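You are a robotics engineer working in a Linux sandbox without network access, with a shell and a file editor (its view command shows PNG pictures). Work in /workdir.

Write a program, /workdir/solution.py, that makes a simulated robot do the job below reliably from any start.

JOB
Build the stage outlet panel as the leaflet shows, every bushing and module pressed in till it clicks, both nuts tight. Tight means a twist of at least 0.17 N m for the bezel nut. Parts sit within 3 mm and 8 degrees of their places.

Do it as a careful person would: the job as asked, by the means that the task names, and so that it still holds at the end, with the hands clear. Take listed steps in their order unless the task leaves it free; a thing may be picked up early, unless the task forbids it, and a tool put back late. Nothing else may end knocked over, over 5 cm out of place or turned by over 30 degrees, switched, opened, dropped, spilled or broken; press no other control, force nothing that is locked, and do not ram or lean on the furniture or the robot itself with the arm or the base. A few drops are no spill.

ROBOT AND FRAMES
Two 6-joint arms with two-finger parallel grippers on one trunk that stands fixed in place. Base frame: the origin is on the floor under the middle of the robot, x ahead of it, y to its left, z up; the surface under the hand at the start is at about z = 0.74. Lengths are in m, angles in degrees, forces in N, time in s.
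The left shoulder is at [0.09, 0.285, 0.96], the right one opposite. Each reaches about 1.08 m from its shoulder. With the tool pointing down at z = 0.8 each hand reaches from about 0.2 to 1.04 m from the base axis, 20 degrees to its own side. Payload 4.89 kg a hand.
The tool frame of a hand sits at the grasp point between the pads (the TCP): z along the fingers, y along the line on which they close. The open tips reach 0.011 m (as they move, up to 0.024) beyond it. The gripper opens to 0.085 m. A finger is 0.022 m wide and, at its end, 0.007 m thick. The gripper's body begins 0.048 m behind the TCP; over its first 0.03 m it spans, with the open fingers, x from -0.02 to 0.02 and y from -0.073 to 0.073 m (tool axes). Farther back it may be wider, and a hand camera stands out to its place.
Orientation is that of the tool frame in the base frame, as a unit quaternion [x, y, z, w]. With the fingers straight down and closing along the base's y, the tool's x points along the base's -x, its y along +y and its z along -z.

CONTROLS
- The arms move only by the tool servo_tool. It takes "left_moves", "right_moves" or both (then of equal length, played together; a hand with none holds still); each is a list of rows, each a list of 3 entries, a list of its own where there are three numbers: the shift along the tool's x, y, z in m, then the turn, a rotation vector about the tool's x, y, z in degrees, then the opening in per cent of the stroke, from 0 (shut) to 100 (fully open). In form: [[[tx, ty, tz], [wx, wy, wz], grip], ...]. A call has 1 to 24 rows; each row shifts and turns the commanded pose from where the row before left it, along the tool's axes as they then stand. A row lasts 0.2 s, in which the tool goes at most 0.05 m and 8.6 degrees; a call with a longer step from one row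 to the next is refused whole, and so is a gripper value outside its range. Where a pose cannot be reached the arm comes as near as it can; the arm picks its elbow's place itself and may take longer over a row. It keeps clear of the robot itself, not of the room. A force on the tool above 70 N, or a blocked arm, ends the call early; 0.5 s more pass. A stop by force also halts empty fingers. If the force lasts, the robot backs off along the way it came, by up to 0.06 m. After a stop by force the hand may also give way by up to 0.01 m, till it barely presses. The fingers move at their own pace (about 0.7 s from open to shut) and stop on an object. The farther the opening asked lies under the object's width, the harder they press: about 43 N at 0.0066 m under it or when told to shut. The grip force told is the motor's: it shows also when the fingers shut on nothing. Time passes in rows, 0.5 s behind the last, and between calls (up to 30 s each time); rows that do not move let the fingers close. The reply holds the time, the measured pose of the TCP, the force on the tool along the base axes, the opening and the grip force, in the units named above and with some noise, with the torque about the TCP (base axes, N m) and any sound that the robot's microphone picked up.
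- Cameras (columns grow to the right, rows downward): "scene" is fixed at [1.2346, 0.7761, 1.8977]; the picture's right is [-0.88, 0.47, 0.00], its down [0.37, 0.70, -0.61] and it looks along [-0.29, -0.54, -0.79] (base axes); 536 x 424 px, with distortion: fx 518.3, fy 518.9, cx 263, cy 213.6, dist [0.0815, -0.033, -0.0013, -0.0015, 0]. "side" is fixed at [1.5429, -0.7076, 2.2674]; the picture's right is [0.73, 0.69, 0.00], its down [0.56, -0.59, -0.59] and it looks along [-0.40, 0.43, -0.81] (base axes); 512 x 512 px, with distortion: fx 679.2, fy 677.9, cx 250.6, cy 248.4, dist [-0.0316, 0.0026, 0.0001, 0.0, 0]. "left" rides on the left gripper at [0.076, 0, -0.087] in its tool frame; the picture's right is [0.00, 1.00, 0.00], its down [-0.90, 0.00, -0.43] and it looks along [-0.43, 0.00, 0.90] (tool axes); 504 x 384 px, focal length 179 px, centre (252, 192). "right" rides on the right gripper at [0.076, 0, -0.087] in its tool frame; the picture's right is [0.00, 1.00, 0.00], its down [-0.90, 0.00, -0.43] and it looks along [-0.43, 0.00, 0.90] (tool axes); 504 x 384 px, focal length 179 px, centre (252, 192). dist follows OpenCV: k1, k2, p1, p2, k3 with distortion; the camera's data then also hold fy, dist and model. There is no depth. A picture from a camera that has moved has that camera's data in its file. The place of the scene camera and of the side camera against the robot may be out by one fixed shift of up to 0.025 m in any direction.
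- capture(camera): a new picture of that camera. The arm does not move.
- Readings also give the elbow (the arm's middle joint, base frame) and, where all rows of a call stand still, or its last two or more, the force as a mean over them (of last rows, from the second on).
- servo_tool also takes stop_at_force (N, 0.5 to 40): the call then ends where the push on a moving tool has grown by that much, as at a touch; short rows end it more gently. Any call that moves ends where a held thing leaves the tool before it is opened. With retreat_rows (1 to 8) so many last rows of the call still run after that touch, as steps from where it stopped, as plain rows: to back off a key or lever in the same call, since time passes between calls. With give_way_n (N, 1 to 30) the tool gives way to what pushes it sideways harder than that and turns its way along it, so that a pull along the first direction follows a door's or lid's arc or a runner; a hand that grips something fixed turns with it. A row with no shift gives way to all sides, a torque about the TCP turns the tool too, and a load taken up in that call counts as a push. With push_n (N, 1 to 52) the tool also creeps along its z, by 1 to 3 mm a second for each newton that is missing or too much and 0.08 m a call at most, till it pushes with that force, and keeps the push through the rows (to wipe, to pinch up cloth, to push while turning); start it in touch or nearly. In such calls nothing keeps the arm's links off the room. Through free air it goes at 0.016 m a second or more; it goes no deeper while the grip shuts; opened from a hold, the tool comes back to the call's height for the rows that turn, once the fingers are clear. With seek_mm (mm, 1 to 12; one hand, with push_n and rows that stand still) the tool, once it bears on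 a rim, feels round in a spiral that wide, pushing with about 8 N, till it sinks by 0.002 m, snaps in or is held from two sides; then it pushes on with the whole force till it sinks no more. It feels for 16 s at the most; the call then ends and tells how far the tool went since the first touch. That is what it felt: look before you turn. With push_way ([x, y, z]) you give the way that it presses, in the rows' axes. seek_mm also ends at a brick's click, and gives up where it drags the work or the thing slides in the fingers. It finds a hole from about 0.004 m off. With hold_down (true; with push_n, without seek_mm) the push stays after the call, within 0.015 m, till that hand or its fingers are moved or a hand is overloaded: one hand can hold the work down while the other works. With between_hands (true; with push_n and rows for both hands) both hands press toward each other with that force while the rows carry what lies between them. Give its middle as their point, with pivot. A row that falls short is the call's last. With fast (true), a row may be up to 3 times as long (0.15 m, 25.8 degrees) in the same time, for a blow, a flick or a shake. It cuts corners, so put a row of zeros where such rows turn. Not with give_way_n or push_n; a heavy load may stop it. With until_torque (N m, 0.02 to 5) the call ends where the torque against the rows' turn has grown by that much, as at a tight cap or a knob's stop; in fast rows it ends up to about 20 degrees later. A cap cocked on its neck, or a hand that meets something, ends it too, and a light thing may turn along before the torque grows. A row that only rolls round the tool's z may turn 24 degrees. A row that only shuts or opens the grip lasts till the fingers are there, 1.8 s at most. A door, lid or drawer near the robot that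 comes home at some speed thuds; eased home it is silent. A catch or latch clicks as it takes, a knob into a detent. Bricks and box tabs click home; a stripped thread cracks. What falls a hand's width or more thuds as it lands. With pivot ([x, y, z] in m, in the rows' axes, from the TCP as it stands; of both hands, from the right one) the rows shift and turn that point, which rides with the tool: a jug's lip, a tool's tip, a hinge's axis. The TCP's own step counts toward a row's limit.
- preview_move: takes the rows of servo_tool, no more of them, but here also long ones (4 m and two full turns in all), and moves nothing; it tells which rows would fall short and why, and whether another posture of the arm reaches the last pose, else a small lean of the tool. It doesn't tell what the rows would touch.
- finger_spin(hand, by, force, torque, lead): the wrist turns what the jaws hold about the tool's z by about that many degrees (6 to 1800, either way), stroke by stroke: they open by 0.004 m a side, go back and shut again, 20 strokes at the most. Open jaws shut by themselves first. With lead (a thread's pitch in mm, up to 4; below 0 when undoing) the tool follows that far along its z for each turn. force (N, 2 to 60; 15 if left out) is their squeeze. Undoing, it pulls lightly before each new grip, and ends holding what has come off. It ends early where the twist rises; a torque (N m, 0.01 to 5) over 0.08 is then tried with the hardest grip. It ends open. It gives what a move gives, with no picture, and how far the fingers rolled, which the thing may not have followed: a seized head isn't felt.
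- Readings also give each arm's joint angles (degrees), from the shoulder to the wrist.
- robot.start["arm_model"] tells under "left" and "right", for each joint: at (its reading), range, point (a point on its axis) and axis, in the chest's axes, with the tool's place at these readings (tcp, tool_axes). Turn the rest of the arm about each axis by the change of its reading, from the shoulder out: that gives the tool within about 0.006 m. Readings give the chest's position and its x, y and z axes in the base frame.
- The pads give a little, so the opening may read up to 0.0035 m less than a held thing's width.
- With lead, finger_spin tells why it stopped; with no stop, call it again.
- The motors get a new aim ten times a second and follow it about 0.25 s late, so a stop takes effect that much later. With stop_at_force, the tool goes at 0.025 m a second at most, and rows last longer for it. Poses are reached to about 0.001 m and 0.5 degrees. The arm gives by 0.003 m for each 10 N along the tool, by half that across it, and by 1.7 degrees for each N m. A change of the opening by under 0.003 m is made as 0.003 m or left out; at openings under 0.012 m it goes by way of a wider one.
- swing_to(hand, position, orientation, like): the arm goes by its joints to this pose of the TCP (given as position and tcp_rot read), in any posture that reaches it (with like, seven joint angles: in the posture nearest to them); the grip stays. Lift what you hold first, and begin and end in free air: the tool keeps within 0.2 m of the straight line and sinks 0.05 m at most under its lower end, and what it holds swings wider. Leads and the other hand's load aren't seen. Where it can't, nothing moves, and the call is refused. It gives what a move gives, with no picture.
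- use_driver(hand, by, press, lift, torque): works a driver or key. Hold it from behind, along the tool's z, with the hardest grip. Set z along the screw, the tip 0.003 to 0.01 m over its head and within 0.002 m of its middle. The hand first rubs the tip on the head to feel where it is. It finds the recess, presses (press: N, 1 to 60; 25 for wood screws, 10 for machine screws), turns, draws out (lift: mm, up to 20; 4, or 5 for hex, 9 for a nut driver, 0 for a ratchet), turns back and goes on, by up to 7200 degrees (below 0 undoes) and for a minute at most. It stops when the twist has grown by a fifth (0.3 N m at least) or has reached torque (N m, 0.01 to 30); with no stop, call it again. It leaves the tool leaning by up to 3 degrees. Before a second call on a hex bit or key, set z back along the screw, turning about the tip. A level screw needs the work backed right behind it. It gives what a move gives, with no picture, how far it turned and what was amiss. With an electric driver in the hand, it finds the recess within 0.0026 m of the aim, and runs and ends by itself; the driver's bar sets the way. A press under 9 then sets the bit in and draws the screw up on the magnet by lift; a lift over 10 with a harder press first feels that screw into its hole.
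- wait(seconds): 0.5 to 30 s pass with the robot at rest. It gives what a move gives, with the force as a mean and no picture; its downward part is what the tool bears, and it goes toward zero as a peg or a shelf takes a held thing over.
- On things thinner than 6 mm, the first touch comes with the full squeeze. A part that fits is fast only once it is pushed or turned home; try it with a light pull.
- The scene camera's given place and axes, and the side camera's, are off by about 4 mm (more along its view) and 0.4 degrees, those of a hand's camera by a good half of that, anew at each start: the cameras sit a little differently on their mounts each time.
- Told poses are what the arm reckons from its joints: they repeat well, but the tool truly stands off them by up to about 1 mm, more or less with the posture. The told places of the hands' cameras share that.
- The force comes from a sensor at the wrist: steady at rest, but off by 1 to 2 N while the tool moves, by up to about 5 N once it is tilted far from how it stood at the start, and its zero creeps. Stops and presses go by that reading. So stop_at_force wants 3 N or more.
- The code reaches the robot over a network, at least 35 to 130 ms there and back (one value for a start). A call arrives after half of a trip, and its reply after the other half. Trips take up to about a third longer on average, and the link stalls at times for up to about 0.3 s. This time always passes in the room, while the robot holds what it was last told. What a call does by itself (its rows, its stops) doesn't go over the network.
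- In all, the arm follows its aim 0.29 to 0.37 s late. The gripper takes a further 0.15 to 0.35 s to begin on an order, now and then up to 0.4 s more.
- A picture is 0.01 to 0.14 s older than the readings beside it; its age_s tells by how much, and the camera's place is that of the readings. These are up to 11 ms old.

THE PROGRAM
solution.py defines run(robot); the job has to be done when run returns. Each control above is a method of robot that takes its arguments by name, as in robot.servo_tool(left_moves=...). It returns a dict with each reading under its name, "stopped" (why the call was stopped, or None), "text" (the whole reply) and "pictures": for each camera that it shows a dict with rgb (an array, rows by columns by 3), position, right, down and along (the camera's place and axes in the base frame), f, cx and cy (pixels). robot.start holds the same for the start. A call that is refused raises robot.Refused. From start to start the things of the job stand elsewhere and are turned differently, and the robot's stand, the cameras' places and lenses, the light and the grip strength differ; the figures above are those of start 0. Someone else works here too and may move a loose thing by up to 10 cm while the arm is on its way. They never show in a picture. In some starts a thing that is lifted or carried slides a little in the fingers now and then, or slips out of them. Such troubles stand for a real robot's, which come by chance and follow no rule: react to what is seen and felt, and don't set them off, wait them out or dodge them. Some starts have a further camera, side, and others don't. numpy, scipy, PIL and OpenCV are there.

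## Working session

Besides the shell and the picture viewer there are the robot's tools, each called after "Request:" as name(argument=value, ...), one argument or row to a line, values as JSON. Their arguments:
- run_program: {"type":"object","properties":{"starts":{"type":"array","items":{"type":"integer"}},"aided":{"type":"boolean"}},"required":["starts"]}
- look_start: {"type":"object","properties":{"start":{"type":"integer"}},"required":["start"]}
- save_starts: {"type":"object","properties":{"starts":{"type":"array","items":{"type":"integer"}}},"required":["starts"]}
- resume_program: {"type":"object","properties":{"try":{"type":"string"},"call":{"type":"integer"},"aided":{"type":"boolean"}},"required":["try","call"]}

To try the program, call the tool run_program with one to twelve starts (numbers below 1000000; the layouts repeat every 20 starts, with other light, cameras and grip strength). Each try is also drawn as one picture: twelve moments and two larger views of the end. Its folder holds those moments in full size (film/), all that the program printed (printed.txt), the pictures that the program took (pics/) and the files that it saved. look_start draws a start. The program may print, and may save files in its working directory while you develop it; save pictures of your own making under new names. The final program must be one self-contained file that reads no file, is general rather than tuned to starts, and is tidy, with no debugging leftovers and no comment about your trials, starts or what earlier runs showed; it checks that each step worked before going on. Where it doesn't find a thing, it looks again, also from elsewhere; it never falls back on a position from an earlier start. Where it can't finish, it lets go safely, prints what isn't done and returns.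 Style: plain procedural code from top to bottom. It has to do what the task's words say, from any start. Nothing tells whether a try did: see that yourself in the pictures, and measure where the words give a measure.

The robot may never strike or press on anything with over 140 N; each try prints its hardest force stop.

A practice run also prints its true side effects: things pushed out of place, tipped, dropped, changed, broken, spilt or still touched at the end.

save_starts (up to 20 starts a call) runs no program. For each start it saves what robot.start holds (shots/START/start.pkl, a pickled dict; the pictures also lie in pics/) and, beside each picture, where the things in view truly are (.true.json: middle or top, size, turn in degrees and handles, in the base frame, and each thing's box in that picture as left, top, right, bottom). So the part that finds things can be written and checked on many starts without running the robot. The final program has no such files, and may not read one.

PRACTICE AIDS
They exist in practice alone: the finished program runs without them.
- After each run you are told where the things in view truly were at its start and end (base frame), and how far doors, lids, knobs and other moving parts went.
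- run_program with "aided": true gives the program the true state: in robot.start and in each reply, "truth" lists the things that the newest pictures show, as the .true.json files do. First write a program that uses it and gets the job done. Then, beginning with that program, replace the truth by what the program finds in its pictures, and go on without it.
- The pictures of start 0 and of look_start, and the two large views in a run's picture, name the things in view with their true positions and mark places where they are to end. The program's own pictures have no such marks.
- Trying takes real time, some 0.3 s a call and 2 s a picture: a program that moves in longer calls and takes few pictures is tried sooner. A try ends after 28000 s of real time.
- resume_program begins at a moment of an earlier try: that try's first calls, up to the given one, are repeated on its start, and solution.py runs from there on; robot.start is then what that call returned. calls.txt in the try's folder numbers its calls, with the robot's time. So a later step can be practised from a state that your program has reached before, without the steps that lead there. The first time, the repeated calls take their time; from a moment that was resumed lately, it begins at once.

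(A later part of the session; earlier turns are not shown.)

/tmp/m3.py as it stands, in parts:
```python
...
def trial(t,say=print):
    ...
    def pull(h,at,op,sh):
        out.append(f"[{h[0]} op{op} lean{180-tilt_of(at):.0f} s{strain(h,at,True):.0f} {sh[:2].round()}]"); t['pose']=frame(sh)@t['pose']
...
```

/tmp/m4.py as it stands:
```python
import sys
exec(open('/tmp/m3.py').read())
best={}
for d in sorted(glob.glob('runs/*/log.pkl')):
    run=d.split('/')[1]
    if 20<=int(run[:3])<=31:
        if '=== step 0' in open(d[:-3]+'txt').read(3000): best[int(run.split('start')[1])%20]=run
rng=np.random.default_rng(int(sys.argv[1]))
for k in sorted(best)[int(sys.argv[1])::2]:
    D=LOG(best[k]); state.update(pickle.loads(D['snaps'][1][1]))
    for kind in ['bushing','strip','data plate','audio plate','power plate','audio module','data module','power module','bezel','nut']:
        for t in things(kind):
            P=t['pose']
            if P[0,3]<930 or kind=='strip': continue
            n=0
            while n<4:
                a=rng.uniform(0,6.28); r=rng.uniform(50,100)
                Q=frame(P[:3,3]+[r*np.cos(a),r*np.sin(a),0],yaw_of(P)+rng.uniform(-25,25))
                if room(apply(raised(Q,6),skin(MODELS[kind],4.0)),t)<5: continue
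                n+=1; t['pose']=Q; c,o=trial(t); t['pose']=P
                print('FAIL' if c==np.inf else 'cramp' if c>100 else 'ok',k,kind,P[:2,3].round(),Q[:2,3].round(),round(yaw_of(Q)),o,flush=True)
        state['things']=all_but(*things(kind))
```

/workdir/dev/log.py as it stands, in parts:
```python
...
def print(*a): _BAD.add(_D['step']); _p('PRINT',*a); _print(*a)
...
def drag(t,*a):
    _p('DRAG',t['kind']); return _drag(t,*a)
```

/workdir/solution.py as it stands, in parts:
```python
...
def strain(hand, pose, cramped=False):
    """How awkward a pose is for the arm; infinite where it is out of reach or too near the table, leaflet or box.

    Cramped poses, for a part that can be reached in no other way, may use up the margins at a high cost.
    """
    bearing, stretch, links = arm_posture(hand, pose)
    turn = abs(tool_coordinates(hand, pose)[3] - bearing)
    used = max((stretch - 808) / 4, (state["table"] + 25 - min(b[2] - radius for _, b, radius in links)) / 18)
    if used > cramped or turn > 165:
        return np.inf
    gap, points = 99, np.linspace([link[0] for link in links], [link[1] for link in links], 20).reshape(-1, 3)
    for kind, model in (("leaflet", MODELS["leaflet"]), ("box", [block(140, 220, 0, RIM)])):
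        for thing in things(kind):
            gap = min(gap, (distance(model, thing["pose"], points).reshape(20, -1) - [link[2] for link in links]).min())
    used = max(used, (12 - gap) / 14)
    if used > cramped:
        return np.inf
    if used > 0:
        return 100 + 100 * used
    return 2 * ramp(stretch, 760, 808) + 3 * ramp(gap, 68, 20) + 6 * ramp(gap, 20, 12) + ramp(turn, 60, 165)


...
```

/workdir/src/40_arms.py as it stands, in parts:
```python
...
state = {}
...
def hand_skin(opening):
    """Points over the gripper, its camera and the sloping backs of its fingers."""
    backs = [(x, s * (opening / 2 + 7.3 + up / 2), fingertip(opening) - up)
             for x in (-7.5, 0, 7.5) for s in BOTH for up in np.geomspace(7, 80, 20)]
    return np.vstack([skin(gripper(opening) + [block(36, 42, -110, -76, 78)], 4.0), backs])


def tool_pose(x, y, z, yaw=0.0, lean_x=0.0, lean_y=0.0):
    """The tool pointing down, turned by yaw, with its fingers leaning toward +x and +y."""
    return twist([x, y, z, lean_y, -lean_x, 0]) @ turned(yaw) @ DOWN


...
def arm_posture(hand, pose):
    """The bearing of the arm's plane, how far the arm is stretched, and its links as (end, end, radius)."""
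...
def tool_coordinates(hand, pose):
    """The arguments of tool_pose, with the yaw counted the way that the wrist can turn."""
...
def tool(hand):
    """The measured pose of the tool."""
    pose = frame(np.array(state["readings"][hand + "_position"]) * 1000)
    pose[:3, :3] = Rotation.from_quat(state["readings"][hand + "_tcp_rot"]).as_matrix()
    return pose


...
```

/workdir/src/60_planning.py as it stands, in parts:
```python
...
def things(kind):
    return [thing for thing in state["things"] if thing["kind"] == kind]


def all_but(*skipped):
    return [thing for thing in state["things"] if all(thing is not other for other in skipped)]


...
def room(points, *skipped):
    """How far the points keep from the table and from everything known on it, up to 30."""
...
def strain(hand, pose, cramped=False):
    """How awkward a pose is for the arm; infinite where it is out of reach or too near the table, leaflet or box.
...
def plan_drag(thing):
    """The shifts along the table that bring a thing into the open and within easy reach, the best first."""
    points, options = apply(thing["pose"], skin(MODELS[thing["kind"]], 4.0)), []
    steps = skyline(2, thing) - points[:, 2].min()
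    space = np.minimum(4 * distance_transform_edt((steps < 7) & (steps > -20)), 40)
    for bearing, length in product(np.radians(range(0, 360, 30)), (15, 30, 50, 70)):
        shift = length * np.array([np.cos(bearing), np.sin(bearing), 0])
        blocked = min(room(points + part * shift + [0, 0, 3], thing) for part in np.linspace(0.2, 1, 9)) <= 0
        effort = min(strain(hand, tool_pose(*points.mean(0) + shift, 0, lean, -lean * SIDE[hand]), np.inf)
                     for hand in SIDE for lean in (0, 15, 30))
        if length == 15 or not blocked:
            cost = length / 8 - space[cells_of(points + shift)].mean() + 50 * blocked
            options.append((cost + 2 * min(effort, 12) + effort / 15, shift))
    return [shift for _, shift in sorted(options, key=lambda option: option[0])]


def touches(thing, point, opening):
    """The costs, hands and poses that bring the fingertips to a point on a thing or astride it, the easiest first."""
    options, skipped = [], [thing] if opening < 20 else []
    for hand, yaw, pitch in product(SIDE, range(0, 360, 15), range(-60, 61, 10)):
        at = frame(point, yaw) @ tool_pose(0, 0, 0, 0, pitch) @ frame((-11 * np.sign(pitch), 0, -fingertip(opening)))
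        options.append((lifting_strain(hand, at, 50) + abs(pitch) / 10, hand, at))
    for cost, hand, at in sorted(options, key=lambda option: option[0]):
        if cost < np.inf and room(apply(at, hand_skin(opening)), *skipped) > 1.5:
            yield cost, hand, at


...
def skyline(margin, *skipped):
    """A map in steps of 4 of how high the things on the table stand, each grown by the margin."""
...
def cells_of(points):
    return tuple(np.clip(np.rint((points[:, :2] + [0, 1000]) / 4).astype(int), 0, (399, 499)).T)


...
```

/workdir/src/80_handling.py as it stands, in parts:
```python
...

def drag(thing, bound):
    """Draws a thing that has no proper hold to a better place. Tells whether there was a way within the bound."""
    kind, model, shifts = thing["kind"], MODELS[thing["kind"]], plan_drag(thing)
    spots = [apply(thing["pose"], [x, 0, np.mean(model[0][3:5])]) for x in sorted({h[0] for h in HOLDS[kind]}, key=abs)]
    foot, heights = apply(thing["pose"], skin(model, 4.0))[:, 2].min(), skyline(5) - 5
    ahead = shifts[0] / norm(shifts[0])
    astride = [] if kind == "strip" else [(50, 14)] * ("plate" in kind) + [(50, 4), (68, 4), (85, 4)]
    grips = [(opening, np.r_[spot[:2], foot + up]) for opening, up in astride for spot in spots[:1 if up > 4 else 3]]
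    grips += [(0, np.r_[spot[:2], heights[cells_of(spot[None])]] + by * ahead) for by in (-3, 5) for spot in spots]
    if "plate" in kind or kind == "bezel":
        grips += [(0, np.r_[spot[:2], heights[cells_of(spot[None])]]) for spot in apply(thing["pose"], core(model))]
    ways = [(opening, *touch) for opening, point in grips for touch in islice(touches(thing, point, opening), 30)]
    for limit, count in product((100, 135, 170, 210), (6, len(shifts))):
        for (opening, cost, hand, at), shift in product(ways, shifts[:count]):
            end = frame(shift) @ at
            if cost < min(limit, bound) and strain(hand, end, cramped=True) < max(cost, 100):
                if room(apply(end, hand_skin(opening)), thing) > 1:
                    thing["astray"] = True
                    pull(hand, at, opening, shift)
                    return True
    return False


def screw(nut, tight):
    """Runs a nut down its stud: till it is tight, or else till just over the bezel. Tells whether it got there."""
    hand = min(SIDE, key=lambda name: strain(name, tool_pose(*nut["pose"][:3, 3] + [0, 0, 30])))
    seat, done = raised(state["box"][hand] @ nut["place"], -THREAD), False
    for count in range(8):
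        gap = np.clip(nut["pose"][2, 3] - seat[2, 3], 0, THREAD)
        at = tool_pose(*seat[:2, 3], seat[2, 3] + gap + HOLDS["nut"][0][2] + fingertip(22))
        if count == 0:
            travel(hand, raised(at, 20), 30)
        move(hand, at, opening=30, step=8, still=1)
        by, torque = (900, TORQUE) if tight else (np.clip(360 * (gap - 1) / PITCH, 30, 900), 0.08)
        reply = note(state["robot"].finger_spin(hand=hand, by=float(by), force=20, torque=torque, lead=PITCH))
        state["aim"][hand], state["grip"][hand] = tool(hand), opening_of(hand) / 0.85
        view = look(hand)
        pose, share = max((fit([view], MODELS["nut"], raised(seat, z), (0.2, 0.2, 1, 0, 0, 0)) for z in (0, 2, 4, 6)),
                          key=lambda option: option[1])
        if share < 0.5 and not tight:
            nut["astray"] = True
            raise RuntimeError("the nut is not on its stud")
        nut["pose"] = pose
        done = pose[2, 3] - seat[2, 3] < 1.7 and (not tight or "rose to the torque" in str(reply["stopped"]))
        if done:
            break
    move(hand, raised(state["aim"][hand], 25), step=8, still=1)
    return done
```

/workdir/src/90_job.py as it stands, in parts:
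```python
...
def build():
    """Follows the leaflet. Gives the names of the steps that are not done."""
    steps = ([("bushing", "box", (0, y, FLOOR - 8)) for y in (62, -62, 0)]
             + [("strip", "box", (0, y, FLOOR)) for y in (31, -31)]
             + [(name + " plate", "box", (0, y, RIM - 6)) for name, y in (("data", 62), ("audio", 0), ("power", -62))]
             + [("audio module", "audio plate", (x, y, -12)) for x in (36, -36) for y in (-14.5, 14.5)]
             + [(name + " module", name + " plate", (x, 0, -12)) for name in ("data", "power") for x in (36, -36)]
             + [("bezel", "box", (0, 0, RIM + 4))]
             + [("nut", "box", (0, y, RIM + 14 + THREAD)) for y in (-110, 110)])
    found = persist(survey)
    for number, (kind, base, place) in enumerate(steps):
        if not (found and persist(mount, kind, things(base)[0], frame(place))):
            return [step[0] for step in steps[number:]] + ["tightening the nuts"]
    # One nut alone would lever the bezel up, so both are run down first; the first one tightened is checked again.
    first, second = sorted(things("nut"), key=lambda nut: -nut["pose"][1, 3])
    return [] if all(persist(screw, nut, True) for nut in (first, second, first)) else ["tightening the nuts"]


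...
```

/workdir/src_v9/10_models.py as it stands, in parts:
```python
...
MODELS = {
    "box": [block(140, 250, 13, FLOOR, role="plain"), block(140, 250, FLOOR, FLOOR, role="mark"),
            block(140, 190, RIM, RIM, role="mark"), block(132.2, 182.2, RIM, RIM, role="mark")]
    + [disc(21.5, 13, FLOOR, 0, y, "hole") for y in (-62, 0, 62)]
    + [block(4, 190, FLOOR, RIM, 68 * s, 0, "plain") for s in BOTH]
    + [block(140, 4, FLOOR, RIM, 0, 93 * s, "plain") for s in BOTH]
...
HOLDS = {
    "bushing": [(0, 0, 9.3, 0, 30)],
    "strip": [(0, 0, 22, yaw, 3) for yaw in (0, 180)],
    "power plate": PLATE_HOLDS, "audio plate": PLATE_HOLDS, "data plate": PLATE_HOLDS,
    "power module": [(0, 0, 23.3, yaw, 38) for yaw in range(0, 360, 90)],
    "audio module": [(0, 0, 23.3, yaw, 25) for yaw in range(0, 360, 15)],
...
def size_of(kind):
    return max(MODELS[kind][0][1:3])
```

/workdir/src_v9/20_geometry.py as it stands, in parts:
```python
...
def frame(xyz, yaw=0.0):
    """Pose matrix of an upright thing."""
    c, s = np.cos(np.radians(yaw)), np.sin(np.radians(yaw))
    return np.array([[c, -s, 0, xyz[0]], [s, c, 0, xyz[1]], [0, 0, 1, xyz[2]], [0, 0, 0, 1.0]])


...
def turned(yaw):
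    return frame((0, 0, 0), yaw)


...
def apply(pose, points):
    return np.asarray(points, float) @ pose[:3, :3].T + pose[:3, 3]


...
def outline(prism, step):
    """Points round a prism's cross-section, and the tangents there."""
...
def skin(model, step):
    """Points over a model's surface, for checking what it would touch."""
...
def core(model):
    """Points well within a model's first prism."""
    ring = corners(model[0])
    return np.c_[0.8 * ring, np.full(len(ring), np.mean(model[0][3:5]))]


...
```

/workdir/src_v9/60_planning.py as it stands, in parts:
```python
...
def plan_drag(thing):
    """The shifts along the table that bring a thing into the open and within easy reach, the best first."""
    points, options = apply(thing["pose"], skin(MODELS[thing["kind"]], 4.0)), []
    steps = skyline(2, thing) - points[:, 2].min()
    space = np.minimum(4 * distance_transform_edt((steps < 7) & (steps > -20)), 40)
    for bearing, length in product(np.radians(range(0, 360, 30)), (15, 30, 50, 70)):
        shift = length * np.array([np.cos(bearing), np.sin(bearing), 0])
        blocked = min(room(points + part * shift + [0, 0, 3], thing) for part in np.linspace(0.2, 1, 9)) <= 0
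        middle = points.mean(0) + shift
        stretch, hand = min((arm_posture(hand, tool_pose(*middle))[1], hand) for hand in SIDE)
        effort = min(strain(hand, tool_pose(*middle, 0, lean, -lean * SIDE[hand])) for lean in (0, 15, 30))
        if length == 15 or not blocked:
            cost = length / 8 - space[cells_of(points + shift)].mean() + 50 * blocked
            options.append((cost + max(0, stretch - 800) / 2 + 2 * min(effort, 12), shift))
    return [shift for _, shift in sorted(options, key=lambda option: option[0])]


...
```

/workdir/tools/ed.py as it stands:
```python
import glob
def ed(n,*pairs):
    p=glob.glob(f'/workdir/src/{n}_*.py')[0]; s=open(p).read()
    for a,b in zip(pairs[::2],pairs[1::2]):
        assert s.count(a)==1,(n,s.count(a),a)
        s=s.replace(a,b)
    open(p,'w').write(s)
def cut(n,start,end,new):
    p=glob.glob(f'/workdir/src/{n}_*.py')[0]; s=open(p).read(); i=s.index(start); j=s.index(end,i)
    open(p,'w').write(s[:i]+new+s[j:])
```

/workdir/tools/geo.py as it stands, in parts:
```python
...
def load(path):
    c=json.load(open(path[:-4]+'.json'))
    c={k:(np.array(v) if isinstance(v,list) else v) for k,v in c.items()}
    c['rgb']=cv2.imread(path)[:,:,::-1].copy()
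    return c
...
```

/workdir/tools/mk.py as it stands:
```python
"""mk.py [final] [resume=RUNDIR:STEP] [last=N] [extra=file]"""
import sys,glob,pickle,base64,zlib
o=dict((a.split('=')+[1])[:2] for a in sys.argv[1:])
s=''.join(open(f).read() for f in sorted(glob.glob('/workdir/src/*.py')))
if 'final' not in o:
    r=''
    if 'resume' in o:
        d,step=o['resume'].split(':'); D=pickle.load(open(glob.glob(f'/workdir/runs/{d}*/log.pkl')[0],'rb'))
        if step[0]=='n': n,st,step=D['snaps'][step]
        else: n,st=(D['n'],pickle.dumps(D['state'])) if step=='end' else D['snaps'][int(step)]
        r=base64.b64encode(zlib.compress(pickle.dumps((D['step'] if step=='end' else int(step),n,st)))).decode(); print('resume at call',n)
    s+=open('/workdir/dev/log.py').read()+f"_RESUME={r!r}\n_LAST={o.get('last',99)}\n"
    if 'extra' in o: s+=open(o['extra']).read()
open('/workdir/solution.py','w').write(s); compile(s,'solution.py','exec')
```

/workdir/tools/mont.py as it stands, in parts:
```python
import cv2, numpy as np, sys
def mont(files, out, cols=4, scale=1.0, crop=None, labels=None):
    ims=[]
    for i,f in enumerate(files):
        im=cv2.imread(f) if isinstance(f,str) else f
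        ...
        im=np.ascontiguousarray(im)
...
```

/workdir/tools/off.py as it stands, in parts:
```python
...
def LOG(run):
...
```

```bash
cd /workdir && python3 - <<'E'
exec(open('/workdir/tools/ed.py').read())
ed(90,'(("data", 62), ("audio", 0), ("power", -62))','(("power", -62), ("audio", 0), ("data", 62))')
E
sed -i "s/'strip','data plate','audio plate','power plate'/'strip','power plate','audio plate','data plate'/" /tmp/l8.py /tmp/m4.py; sed -i "s/if P\[0,3\]<930 or kind=='strip': continue/if P[0,3]<960 or 'plate' not in kind: continue/; s/while n<4/while n<(10 if P[1,3]<200 else 3)/" /tmp/m4.py; (python3 /tmp/l8.py 0 > /tmp/o0.txt & python3 /tmp/l8.py 1 > /tmp/o1.txt; wait); cat /tmp/o?.txt | cut -c1-200;  (timeout 500 python3 /tmp/m4.py 0 > /tmp/m4_0.txt 2>&1 &  timeout 500 python3 /tmp/m4.py 1 > /tmp/m4_1.txt 2>&1; wait); cat /tmp/m4_?.txt | cut -d' ' -f1 | sort | uniq -c; grep -v ^ok -h /tmp/m4_?.txt
```

```text
0 030_start40 nut[1055. -343.] 5.1 via v3; nut[1000. -276.] 3.4 via v5
2 030_start42 nut[1008. -399.] 3.6 via v7; nut[1078. -299.] 146.3 via v2
4 031_start44 nut[1044. -295.] 5.3 via v5; nut[ 982. -285.] 2.7 via v5
6 031_start46 nut[ 999. -409.] 2.5 via v3
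8 024_start28 data plate[1005.  109.] 174.2 v1; nut[1022. -298.] 4.7 via v4
10 024_start30 data plate[1009.  118.] 199.5 v1; nut[ 976. -337.] 2.1 via v4; nut[1063. -281.] 7.2 via v5
12 025_start32 nut[ 973. -282.] 3.7 via v4
14 027_start34 nut[1004. -288.] 3.7 via v4
16 027_start36 nut[1008. -400.] 3.0 via v3
18 027_start38 nut[1023. -347.] 3.6 via v3; nut[1000. -300.] 3.1 via v5
1 030_start41 nut[1000. -288.] 3.1 via v5; nut[1079. -351.] 6.0 via v2
3 030_start43 nut[ 999. -341.] 3.2 via v4; nut[ 973. -257.] 4.1 via v4
5 031_start45 nut[ 987. -427.] 2.1 via v3
7 031_start47 data plate[1013.  133.] 7.0 v4; nut[ 979. -336.] 2.3 via v6; nut[1043. -406.] 4.1 via v3
9 024_start29 nut[1039. -346.] 4.4 via v4
11 024_start31 nut[1013. -293.] 4.2 via v5
13 027_start33 nut[ 984. -339.] 2.2 via v6
15 027_start35 nut[1042. -373.] 5.6 via v4
17 027_start37 nut[1010. -320.] 3.1 via v2
19 027_start39 nut[ 987. -421.] 2.1 via v3; nut[ 989. -366.] 2.3 via v5
      7 FAIL
     71 ok
FAIL 8 data plate [1005.  109.] [1088.   72.] 10 
FAIL 8 data plate [1005.  109.] [1088.   98.] 42 
FAIL 10 data plate [1009.  118.] [1079.   95.] 49 
FAIL 10 data plate [1009.  118.] [1098.   74.] 12 
FAIL 10 data plate [1009.  118.] [1074.   43.] 59 
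FAIL 10 data plate [1009.  118.] [1042.   51.] 23 [l op0 lean40 s152 [ 0. 15.]] [l op0 lean30 s101 [-7. 13.]] [l op0 lean40 s113 [ 0. 15.]] [l op0 lean40 s4 [ -0. -15.]] [l op0 lean40 s113 [ 0. 15.]]
FAIL 10 data plate [1009.  118.] [1013.   42.] 58 
```

```bash
cd /workdir && cat > /tmp/m5.py <<'E'
import sys; sys.argv=['a','b']
exec(open('/tmp/m3.py').read())
D=LOG('034_start10'); state.update(pickle.loads(D['snaps'][9][1])); t=things('data plate')[0]; t['placed']=False
for new in ((1013,42,58),(1042,51,23)):
    t['pose']=frame((*new[:2],state['table']),new[2]); print([s[:2].round() for s in plan_drag(t)[:10]])
    for pt in ((-62,25),(-30,25),(0,25),(30,25),(56,24),(62,25),(66,27),(-62,0),(-62,-25)):
        P=apply(t['pose'],(*pt,10)); print(pt,P,[(round(c),tool_coordinates(h,a)[3:].round()) for c,h,a in islice(touches(t,P,0),3)])
E
python3 /tmp/m5.py
```

```text
[array([ 15., -26.]), array([-13.,   7.]), array([ -0., -15.]), array([ -8., -13.]), array([ -0., -30.]), array([-15.,   0.]), array([ 0., 15.]), array([26., 15.]), array([13.,  7.]), array([-7., 13.])]
(-62, 25) [958.94   2.67 749.44] []
(-30, 25) [975.9   29.81 749.44] []
(0, 25) [991.8   55.25 749.44] [(118, array([-180.,   40.,   -0.])), (164, array([150.,  26., -15.]))]
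(30, 25) [1007.7    80.69  749.44] [(123, array([150.,  35., -20.])), (123, array([-30.,  35., -20.])), (174, array([-0., 40.,  0.]))]
(56, 24) [1022.32  102.21  749.44] [(182, array([-15.,  39., -10.]))]
(62, 25) [1024.65  107.83  749.44] [(190, array([-15.,  39., -10.])), (204, array([120.,  30., -52.]))]
(66, 27) [1025.08  112.28  749.44] [(183, array([-15.,  39., -10.])), (188, array([120.,  30., -52.]))]
(-62, 0) [980.15 -10.58 749.44] []
(-62, -25) [1001.35  -23.83  749.44] []
[array([ -8., -13.]), array([ 0., 15.]), array([-7., 13.]), array([ 8., 13.]), array([ 0., 30.]), array([-13.,   7.]), array([-15., -26.]), array([-15.,   0.]), array([-25., -43.]), array([-15.,  26.])]
(-62, 25) [975.16  49.79 749.44] []
(-30, 25) [1004.62   62.29  749.44] [(143, array([150.,  35., -20.]))]
(0, 25) [1032.23   74.01  749.44] []
(30, 25) [1059.85   85.73  749.44] []
(56, 24) [1084.17   94.97  749.44] []
(62, 25) [1089.3    98.24  749.44] []
(66, 27) [1092.2   101.64  749.44] []
(-62, 0) [984.93  26.77 749.44] [(202, array([-15.,  29.,  -8.]))]
(-62, -25) [994.7    3.76 749.44] []
```

```bash
cd /workdir && cat > /tmp/m6.py <<'E'
import sys; sys.argv=['a','b']
exec(open('/tmp/m3.py').read())
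D=LOG('034_start10'); state.update(pickle.loads(D['snaps'][9][1])); thing=t=things('data plate')[0]; t['placed']=False
for new in ((1013,42,58),(1042,51,23)):
    t['pose']=frame((*new[:2],state['table']),new[2]); print()
    points=apply(thing["pose"], skin(MODELS[thing["kind"]], 4.0))
    steps = skyline(2, thing) - points[:, 2].min()
    space = np.minimum(4 * distance_transform_edt((steps < 7) & (steps > -20)), 40)
    for sh in ((15,-26),(0,-15),(0,15),(0,30),(0,50),(0,70),(-35,61),(0,100)):
        shift=np.r_[sh,0]
        print(sh,min(room(points + part * shift + [0, 0, 3], thing) for part in np.linspace(0.2, 1, 9)).round(1),space[cells_of(points + shift)].mean().round(1),np.round([strain('left', tool_pose(*points.mean(0) + shift, 0, a, -b), np.inf) for a,b in ((0,0),(15,15),(30,30),(36,18),(40,40),(30,50))]))
E
python3 /tmp/m6.py
```

```text
(15, -26) 3.0 39.7 [3420. 1509.  286.  334.  325.  516.]
(0, -15) 3.0 38.3 [2964. 1056.  449.  390.  415.  382.]
(0, 15) 3.0 38.3 [2686.  798.  390.  384.  408.  407.]
(0, 30) 3.0 38.3 [2554.  677.  396.  366.  367.  395.]
(0, 50) 3.0 38.3 [2385.  524.  419.  326.  418.  321.]
(0, 70) 3.0 38.3 [2225.  387.  366.  280.  373.  248.]
(-35, 61) -5.8 29.5 [1460.  254.    9.    3.  300.  281.]
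(0, 100) 3.0 38.3 [2003.  383.  299.  216.  262.  202.]

(15, -26) 3.0 40.0 [4011. 2116.  899.  764.  687. 1141.]
(0, -15) 3.0 39.7 [3558. 1665.  452.  313.  252.  700.]
(0, 15) 3.0 39.7 [3292. 1420.  399.  424.  408.  491.]
(0, 30) 3.0 39.7 [3166. 1306.  393.  432.  392.  395.]
(0, 50) 3.0 39.7 [3006. 1162.  405.  428.  418.  280.]
(0, 70) 3.0 39.7 [2855. 1027.  386.  375.  332.  212.]
(-35, 61) 0.2 32.7 [2081.  418.  318.  228.  361.  246.]
(0, 100) 3.0 40.0 [2645.  844.  326.  410.  230.  198.]
```

```bash
cd /workdir && python3 - <<'E'
exec(open('/workdir/tools/ed.py').read())
ed(60,'''        effort = min(strain(hand, tool_pose(*points.mean(0) + shift, 0, lean, -lean * SIDE[hand]), np.inf)
                     for hand in SIDE for lean in (0, 15, 30))
''','''        middle = points.mean(0) + shift
        stretch, hand = min((arm_posture(hand, tool_pose(*middle))[1], hand) for hand in SIDE)
        effort = min(strain(hand, tool_pose(*middle, 0, lean, -lean * SIDE[hand])) for lean in (0, 15, 30))
''','cost + 2 * min(effort, 12) + effort / 15','cost + 0.7 * max(0, stretch - 800) + 2 * min(effort, 12)')
ed(80,'''        grips += [(0, np.r_[spot[:2], heights[cells_of(spot[None])]]) for spot in apply(thing["pose"], core(model))]
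''','''        rim = 0.88 * outline(model[0], size_of(kind) / 5)[0]
        grips += [(0, np.r_[spot[:2], heights[cells_of(spot[None])]])
                  for spot in apply(thing["pose"], np.c_[rim, np.zeros(len(rim))])]
''')
E
sed -i "s/if P\[0,3\]<960 or/if P[0,3]<960 or P[1,3]>200 or/" /tmp/m4.py; python3 /tmp/m3.py;  (timeout 480 python3 /tmp/m4.py 0 > /tmp/m4_0.txt 2>&1 &  timeout 480 python3 /tmp/m4.py 1 > /tmp/m4_1.txt 2>&1; wait); cat /tmp/m4_?.txt | cut -d' ' -f1 | sort | uniq -c; grep -E "FAIL|op" -h /tmp/m4_?.txt
```

```text
034_start10 data plate [1047.   61.] 4.474868889965761 [l op0 lean60 s136 [-61.  35.]] [l op50 lean40 s7 [ 0. 50.]] 14
024_start28 data plate [1004.73  108.7 ] 13.550797406116857 [l op0 lean60 s4 [35. 61.]] 9
024_start30 data plate [1009.42  117.97] 11.286795207879958 [l op50 lean40 s5 [ 8. 13.]] [l op50 lean40 s8 [-7. 13.]] [l op50 lean40 s3 [ 8. 13.]] 25
024_start22 nut [1078.59 -298.64] 160.78221477533936  10
      7 FAIL
     53 ok
FAIL 8 data plate [1005.  109.] [1095.  118.] 55 
FAIL 8 data plate [1005.  109.] [1088.   72.] 10 
ok 8 data plate [1005.  109.] [1037.   68.] 46 [l op0 lean40 s9 [-35.  61.]]
ok 8 data plate [1005.  109.] [1064.  167.] 42 [l op0 lean60 s5 [-61.  35.]]
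FAIL 8 data plate [1005.  109.] [1088.   98.] 42 
ok 8 data plate [1005.  109.] [1052.   70.] 41 [l op0 lean40 s10 [-35.  61.]] [l op50 lean40 s7 [ 0. 70.]]
ok 8 data plate [1005.  109.] [1084.  155.] 49 [l op0 lean60 s6 [-61.  35.]]
ok 8 data plate [1005.  109.] [1022.   50.] 12 [l op0 lean40 s9 [ 0. 70.]]
ok 10 data plate [1009.  118.] [1074.  168.] 57 [l op0 lean50 s4 [-61.  35.]]
FAIL 10 data plate [1009.  118.] [1079.   95.] 49 
ok 10 data plate [1009.  118.] [1060.   95.] 48 [l op0 lean40 s150 [-35.  61.]] [l op50 lean60 s5 [-35.  61.]]
FAIL 10 data plate [1009.  118.] [1098.   74.] 12 
FAIL 10 data plate [1009.  118.] [1074.   43.] 59 
ok 10 data plate [1009.  118.] [1068.  197.] 56 [l op50 lean50 s10 [-61.  35.]]
ok 10 data plate [1009.  118.] [1042.   51.] 23 [l op0 lean40 s8 [ 0. 50.]] [l op0 lean40 s8 [-25.  43.]]
FAIL 10 data plate [1009.  118.] [1040.   27.] 24 [r op0 lean40 s197 [ -0. -15.]] [r op0 lean40 s154 [ -0. -15.]] [r op0 lean40 s122 [ -0. -15.]] [r op0 lean40 s8 [ -0. -15.]] [r op0 lean30 s9 [ -0. -70.]]
ok 10 data plate [1009.  118.] [1093.  140.] 42 [l op0 lean60 s144 [-61.  35.]]
ok 12 data plate [994. 187.] [1078.  202.] -51 [l op0 lean60 s4 [-70.   0.]]
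ok 12 data plate [994. 187.] [1025.  123.] -11 [l op85 lean30 s4 [-35.  61.]]
ok 7 data plate [1013.  133.] [1075.  112.] -18 [l op0 lean40 s5 [-43.  25.]]
ok 7 data plate [1013.  133.] [1046.   71.] -12 [l op0 lean40 s3 [-25.  43.]] [l op85 lean30 s3 [ 0. 70.]]
ok 7 data plate [1013.  133.] [1099.  148.] -13 [l op0 lean60 s5 [-61.  35.]]
ok 7 data plate [1013.  133.] [1097.  112.] -13 [l op0 lean60 s126 [-61.  35.]]
ok 7 data plate [1013.  133.] [1026.   54.] 6 [l op0 lean40 s3 [ 0. 70.]]
ok 7 data plate [1013.  133.] [1087.  152.] -17 [l op0 lean60 s4 [-61.  35.]]
ok 11 data plate [987. 186.] [1030.  102.] -9 [l op0 lean60 s8 [ 0. 70.]]
```

```bash
cd /workdir && python3 - <<'E'
exec(open('/workdir/tools/ed.py').read())
cut(80,'def drag(thing, bound):','def screw(','''def drag(thing, bound):
    """Draws a thing that has no proper hold to a better place. Tells whether there was a way within the bound."""
    shifts = plan_drag(thing)
    ways = [(opening, *touch) for opening, point in drag_points(thing, shifts[0] / norm(shifts[0]))
            for touch in islice(touches(thing, point, opening), 30)]
    for limit, count in product((100, 135, 170, 210), (6, len(shifts))):
        for (opening, cost, hand, at), shift in product(ways, shifts[:count]):
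            end = frame(shift) @ at
            in_reach = cost < min(limit, bound) and strain(hand, end, cramped=True) < max(cost, 100)
            if in_reach and room(apply(end, hand_skin(opening)), thing) > 1:
                thing["astray"] = True
                pull(hand, at, opening, shift)
                return True
    return False


''')
ed(60,'def touches(thing, point, opening):','''def drag_points(thing, ahead):
    """Where the fingertips may go to drag a thing, as (opening, point): first astride it, then shut on its top."""
    kind, model, heights = thing["kind"], MODELS[thing["kind"]], skyline(5) - 5
    middle = thing["pose"] @ frame((0, 0, np.mean(model[0][3:5])))
    spots = apply(middle, [(x, 0, 0) for x in sorted({hold[0] for hold in HOLDS[kind]}, key=abs)])
    foot = apply(thing["pose"], skin(model, 4.0))[:, 2].min()
    astride = [] if kind == "strip" else [(50, 14)] * ("plate" in kind) + [(50, 4), (68, 4), (85, 4)]
    tops = [(spot, by) for by in (-3, 5) for spot in spots]
    if "plate" in kind or kind == "bezel":
        tops += [(apply(middle, (*spot, 0)), 0) for spot in 0.88 * outline(model[0], size_of(kind) / 5)[0]]
    return ([(opening, np.r_[spot[:2], foot + up]) for opening, up in astride for spot in spots[:1 if up > 4 else 3]]
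            + [(0, np.r_[spot[:2], heights[cells_of(spot[None])]] + by * ahead) for spot, by in tops])


def touches(thing, point, opening):''')
E
cat > /tmp/m7.py <<'E'
import sys; sys.argv=['a','b']
exec(open('/tmp/m3.py').read())
for run in ('034_start10','034_start8','024_start30','024_start28'):
    D=LOG(run); state.update(pickle.loads(D['snaps'][6][1])); t=things('data plate')[0]
    state['things']=all_but(*things('power plate'),*things('audio plate'))
    print(run,trial(t))
E
python3 /tmp/m7.py; python3 tools/mk.py resume=031_start45:12 last=12; awk 'length>120' src/*.py | wc -l
```

```text
034_start10 (6.691562783264178, '[l op50 lean40 s3 [ 0. 70.]]')
034_start8 (6.667457775381623, '[l op50 lean40 s3 [ 0. 70.]]')
024_start30 (6.928005017990161, '[l op50 lean40 s5 [ 8. 13.]] [l op50 lean40 s8 [ 0. 70.]]')
024_start28 (13.413024625342842, '[l op0 lean60 s4 [35. 61.]]')
resume at call 907
0
```

Request:
resume_program(
  try="031_start45",
  call=907,
  aided=true,
)

```text
start 45: the program ran to its end; ended at 2808 s after 384 calls; force stops 0; side effects: none; picture: runs/040_start45/film.png
truly, at the start (base frame, m): barrier strip middle [0.935, -0.275, 0.765], turned 90.0 degrees; barrier strip middle [0.895, -0.275, 0.765], turned 90.0 degrees; power faceplate middle [0.89, 0.295, 0.751], turned 90.0 degrees; audio faceplate middle [0.954, 0.405, 0.751], turned 115.0 degrees; data faceplate middle [0.942, 0.21, 0.751], turned 97.0 degrees; panel bezel middle [0.747, -0.272, 0.745], turned 86.0 degrees; cable bushing middle [0.775, -0.105, 0.749], turned 112.0 degrees; cable bushing middle [0.771, -0.023, 0.749], turned 90.0 degrees; cable bushing middle [0.724, 0.063, 0.749], turned 95.0 degrees; power module middle [0.75, 0.153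, 0.756], turned 76.0 degrees; power module middle [0.671, 0.119, 0.756], turned 94.0 degrees; audio module middle [0.779, 0.23, 0.756], turned 119.0 degrees; audio module middle [0.641, 0.244, 0.756], turned 68.0 degrees; audio module middle [0.672, 0.191, 0.756], turned 91.0 degrees; audio module middle [0.68, 0.324, 0.756], turned 60.0 degrees; data module middle [0.832, 0.435, 0.756], turned 67.0 degrees
truly, at the end (base frame, m): barrier strip middle [0.937, -0.274, 0.765], turned 90.0 degrees; barrier strip middle [1.016, -0.171, 0.741], turned -95.0 degrees; power faceplate middle [0.89, 0.295, 0.751], turned 90.0 degrees; audio faceplate middle [0.954, 0.405, 0.751], turned 115.0 degrees; data faceplate middle [0.871, 0.161, 0.759], turned 86.0 degrees; panel bezel middle [0.747, -0.272, 0.745], turned 86.0 degrees; cable bushing middle [0.865, 0.0, 0.757], turned -93.0 degrees; cable bushing middle [0.865, 0.062, 0.757], turned 0.0 degrees; cable bushing middle [0.865, -0.062, 0.757], turned -52.0 degrees; power module middle [0.75, 0.153, 0.756], turned 76.0 degrees; power module middle [0.675, 0.118, 0.756], turned 91.0 degrees; audio module middle [0.779, 0.23, 0.756], turned 119.0 degrees; audio module middle [0.641, 0.244, 0.756], turned 68.0 degrees; audio module middle [0.83, 0.017, 0.772], turned 93.0 degrees; audio module middle [0.68, 0.324, 0.756], turned 60.0 degrees; data module middle [0.832, 0.435, 0.756], turned 67.0 degrees
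Trying again: the right arm did not get where it was sent.
Trying again: a part has been moved.
Trying again: the audio module is not where it was.
Trying again: there is no hold on the audio module.
Trying again: there is no hold on the audio module.
Trying again: there is no hold on the audio module.
Trying again: there is no hold on the audio module.
Trying again: there is no hold on the audio module.
Trying again: there is no hold on the audio module.
Trying again: there is no hold on the audio module.
cut at step 12
```

```bash
cd /workdir && cat dev/x5.py dev/x6.py dev/x7.py dev/drop.py | head -90; cut -c1-170 runs/040_start45/log.txt | head -8
```

```text
_KINDS=globals().get('_KINDS') or list(COUNTS)
_m2=move; _dropped=set()
def move(hand,*poses,**k):
    fr=_sys._getframe(1); t=state['held']
    if t and fr.f_code.co_name=='carry_to' and fr.f_back.f_code.co_name=='insert' and t['kind'] in _KINDS and _D['step'] not in _dropped:
        rng=np.random.default_rng(int(abs(state['box']['left'][0,3])*1e6)%99991+_D['n'])
        if rng.random()<0.4 or 'stop_at_force' in k:
            _dropped.add(_D['step']); _move(hand,opening=t['width']+6,still=2)
            _p('DROP',t['kind'],_ps(tool(hand)@t['in hand'])); lose()
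    o=_move(hand,*poses,**k); _line(fr.f_code.co_name,hand); return o
_pp=persist; _print=lambda *a:None
def persist(step,*a):
    if step is not mount: return _pp(step,*a)
    try: ok=_pp(step,*a)
    except KeyboardInterrupt:
        if _D['step']>_LAST: raise
        ok=False
    except Exception:
        _p(_tb.format_exc().replace('Traceback','TRACE')); ok=False
    if not ok:
        _p('FAILED',a[0])
        try: free_hand()
        except RuntimeError: pass
        ts=[t for t in loose() if t['kind']==a[0] and 'in hand' in t]
        for t in ts[:1]: t['placed']=True; t['astray']=False
        if 'plate' in a[0] or a[0] in ('bezel','nut'): raise KeyboardInterrupt
    return True
_s3=search
def search(thing):
    n=len(_D.get('recog',[])); _D['recog0']=n; return _s3(thing)
_r3=recognise
def recognise(*a):
    if len(_D.get('recog',[]))-_D['recog0']>13: raise KeyboardInterrupt
    return _r3(*a)
_MAXSEARCH=6
_KINDS=['audio module','data module','power module']
_KINDS=globals().get('_KINDS') or list(COUNTS)
_m2=move; _dropped=set()
def move(hand,*poses,**k):
    fr=_sys._getframe(1); t=state['held']
    if t and fr.f_code.co_name=='carry_to' and fr.f_back.f_code.co_name=='insert' and t['kind'] in _KINDS and _D['step'] not in _dropped:
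        rng=np.random.default_rng(int(abs(state['box']['left'][0,3])*1e6)%99991+_D['n'])
        if rng.random()<0.4 or 'stop_at_force' in k:
            _dropped.add(_D['step']); _move(hand,opening=t['width']+6,still=2)
            _p('DROP',t['kind'],_ps(tool(hand)@t['in hand'])); lose()
    o=_move(hand,*poses,**k); _line(fr.f_code.co_name,hand); return o
_pp=persist; _print=lambda *a:None
def persist(step,*a):
    if step is not mount: return _pp(step,*a)
    try: ok=_pp(step,*a)
    except KeyboardInterrupt:
        if _D['step']>_LAST: raise
        ok=False
    except Exception:
        _p(_tb.format_exc().replace('Traceback','TRACE')); ok=False
    if not ok:
        _p('FAILED',a[0])
        try: free_hand()
        except RuntimeError: pass
        ts=[t for t in loose() if t['kind']==a[0] and 'in hand' in t]
        for t in ts[:1]: t['placed']=True; t['astray']=False
        if 'plate' in a[0] or a[0] in ('bezel','nut'): raise KeyboardInterrupt
    return True
_s3=search
def search(thing):
    n=len(_D.get('recog',[])); _D['recog0']=n; return _s3(thing)
_r3=recognise
def recognise(*a):
    if len(_D.get('recog',[]))-_D['recog0']>13: raise KeyboardInterrupt
    return _r3(*a)
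_MAXSEARCH=6
_mount=mount; _flipped=set()
def mount(kind,base,place):
    if 'plate' not in kind:
        return True
    if kind not in _flipped:
        _flipped.add(kind); t=things(kind)[0]
        cs=[plan_carry(t,t['pose'],resting(t,s,turned(y)@tilted(102)@turned(e))) for s in free_spots(t,50,0.5)[:4] for y in (90,-90,180,0) for e in (0,180)]
        c=min(cs,key=lambda c:c['cost']+(50 if c.get('hold',(0,0))[1]<50 else 0)); _p('FLIP',c['cost'])
        if c['cost']<np.inf:
            pick(t,c['hand'],c['hold']); set_down(c['hand'],c['end']); return False
    return _mount(kind,base,place)
_MAXSEARCH=8
_KINDS=globals().get('_KINDS') or list(COUNTS)
_m2=move; _dropped=set()
def move(hand,*poses,**k):
    fr=_sys._getframe(1); t=state['held']
    if t and fr.f_code.co_name=='travel' and fr.f_back.f_code.co_name=='insert' and t['kind'] in _KINDS and _D['step'] not in _dropped:
        _dropped.add(_D['step']); rng=np.random.default_rng(int(abs(state['box']['left'][0,3])*1e6)%99991+_D['step'])
        n=int(rng.integers(1,max(2,len(poses)-1)))
=== step 12 audio module at call 907 real 0s
PLAN audio module at [1022.   -79.6  749.7] y134.8 t81.7 cost inf None last False (0.4s)
DRAG audio module
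  #908 t1803.9 travel r [1019.1 -205.7  888.1 -166.    42.1   27.4] e[0. 0. 0.] F[-0.3 -0.3  1.3] T[-0.04, 0.15, 0.05] op 0.0/36.5 right hand out of reach, approached as 
PRINT Trying again: the right arm did not get where it was sent.
  #909 t1806.5 stand_back l [ 672.8  427.  1049.4  -24.9   26.2  -24. ] e[-27.2 -23.  -10.6] F[ 2.3 -1.7  1.2] T[0.25, 0.33, -0.05] op 85.2/0.1 hardest press of base, tru
  #910 t1808.2 free_hand r [1018.8 -205.6  908.7 -166.    42.1   27.3] e[-0.3  0.1  0.6] F[ 0.6 -1.   0.4] T[0.09, 0.16, 0.12] op 0.0/36.8 hardest press of base, trunk or
SEARCH audio module from [1022.   -79.6  749.7] y134.8 t81.7 at n910
```

```bash
cd /workdir && sed -n 4,7p runs/040_start45/log.txt | cut -c90-700; python3 - <<'E'
import pickle
D=pickle.load(open('/workdir/runs/040_start45/log.pkl','rb'))
print(D['log'][0]['text'][:1500])
D=pickle.load(open('/workdir/runs/031_start45/log.pkl','rb'))
print([l for l in D['log'] if l['n']==907][0]['text'][:900])
E
```

```text
.3  1.3] T[-0.04, 0.15, 0.05] op 0.0/36.5 right hand out of reach, approached as far as the arm can: row 19 (row 19: joint 6 at its end (1 is at the shoulder); short by 0.005 m and 5.0 degrees) hardest press of base, trunk or arm so far: 35 N stops so far: 1 

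.6] F[ 2.3 -1.7  1.2] T[0.25, 0.33, -0.05] op 85.2/0.1 hardest press of base, trunk or arm so far: 35 N stops so far: 1 
F[ 0.6 -1.   0.4] T[0.09, 0.16, 0.12] op 0.0/36.8 hardest press of base, trunk or arm so far: 35 N stops so far: 1 
t: 1803.9
left_position: [0.6726, 0.4272, 1.0494]
left_tcp_rot: [0.205, 0.93, -0.153, 0.264]
left_ft_force: [3.0, -1.4, 1.1]
left_wrist_torque: [0.2, 0.39, -0.12]
left_opening: 0.0852
left_grip_force: 0.1
left_joint angles: [-26.3, 6.4, 0.0, 107.9, 128.7, 57.2, -46.9]
left_elbow: [0.1051, 0.435, 1.3818]
right_position: [1.0191, -0.2057, 0.8881]
right_tcp_rot: [0.899, 0.11, 0.381, -0.187]
right_ft_force: [-0.3, -0.3, 1.3]
right_wrist_torque: [-0.04, 0.15, 0.05]
right_opening: 0.0
right_grip_force: 36.5
right_joint angles: [-1.5, 63.3, 0.0, 53.7, 161.7, 64.2, 175.4]
right_elbow: [0.4402, -0.4229, 1.1511]
right hand out of reach, approached as far as the arm can: row 19 (row 19: joint 6 at its end (1 is at the shoulder); short by 0.005 m and 5.0 degrees)
right joints allow a turn about the tool's z of: [0.0, -350.0]
chest position: [0.0002, -0.0, 0.9602]
chest axes: [[1.0, 0.0, 0.0], [0.0, 1.0, 0.0001], [0.0, -0.0001, 1.0]]
hardest press of base, trunk or arm so far: 35 N
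stops so far: 1
taken
```

```bash
cd /workdir && cat > /tmp/m8.py <<'E'
exec(open('/workdir/tools/off.py').read())
R=[]
for run in ('040_start45','039_start50','031_start45','033_start44','034_start2'):
    D=LOG(run)
    for l in D['log'][::3]:
        state['readings']=l
        for h in SIDE:
            T=tool(h); b=arm_posture(h,T)[0]; s=tool_coordinates(h,T)[3]-b
            local=(turned(-b)@T)[1]
            q=np.degrees(np.arctan2(-local[0],local[1]))
            R.append((s,q,-l[h+'_joint angles'][6]))
R=np.array(R); print(len(R),abs(R[:,0]-R[:,2]).max(),abs(R[:,1]-R[:,2]).max(),R[np.argsort(-abs(R[:,0]-R[:,2]))[:5]],R[:,2].min(),R[:,2].max())
E
python3 /tmp/m8.py
```

```text
Traceback (most recent call last):
  File "/tmp/m8.py", line 8, in <module>
    T=tool(h); b=arm_posture(h,T)[0]; s=tool_coordinates(h,T)[3]-b
  File "/workdir/src/40_arms.py", line 93, in tool
    pose = frame(np.array(state["readings"][hand + "_position"]) * 1000)
                          ~~~~~~~~~~~~~~~~~^^^^^^^^^^^^^^^^^^^^
KeyError: 'left_position'
```

```bash
cd /workdir && sed -i "s/        state\['readings'\]=l/        state['readings']=l\n        if 'left_joint angles' not in l: continue/" /tmp/m8.py && python3 /tmp/m8.py
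```

```text
1202 322.51572130465036 327.2053036688467 [[ 158.92  163.61 -163.6 ]
 [-153.05 -155.34  155.3 ]
 [-153.   -155.29  155.2 ]
 [-142.3  -144.19  144.2 ]
 [-142.28 -144.17  144.2 ]] -175.4 155.3
```

```bash
cd /workdir && python3 - <<'E'
exec(open('/workdir/tools/ed.py').read())
ed(60,'''    turn = abs(tool_coordinates(hand, pose)[3] - bearing)
''','''    # Where the tool leans, the last joint's angle differs from the tool's yaw.
    across = (turned(-bearing) @ pose)[1]
    turn = max(abs(tool_coordinates(hand, pose)[3] - bearing), abs(np.degrees(np.arctan2(*across[:2]))))
''')
E
python3 /tmp/m7.py; rm -rf src_v10; cp -r src src_v10; python3 tools/mk.py final; wc -l solution.py; python3 -m pyflakes solution.py 2>&1 | head -3; python3 -c "import solution"
```

```text
034_start10 (6.691562783264178, '[l op50 lean40 s3 [ 0. 70.]]')
034_start8 (6.667457775381623, '[l op50 lean40 s3 [ 0. 70.]]')
024_start30 (6.928005017990161, '[l op50 lean40 s5 [ 8. 13.]] [l op50 lean40 s8 [ 0. 70.]]')
024_start28 (13.413024625342842, '[l op0 lean60 s5 [35. 61.]]')
1817 solution.py
python3.13: No module named pyflakes
```

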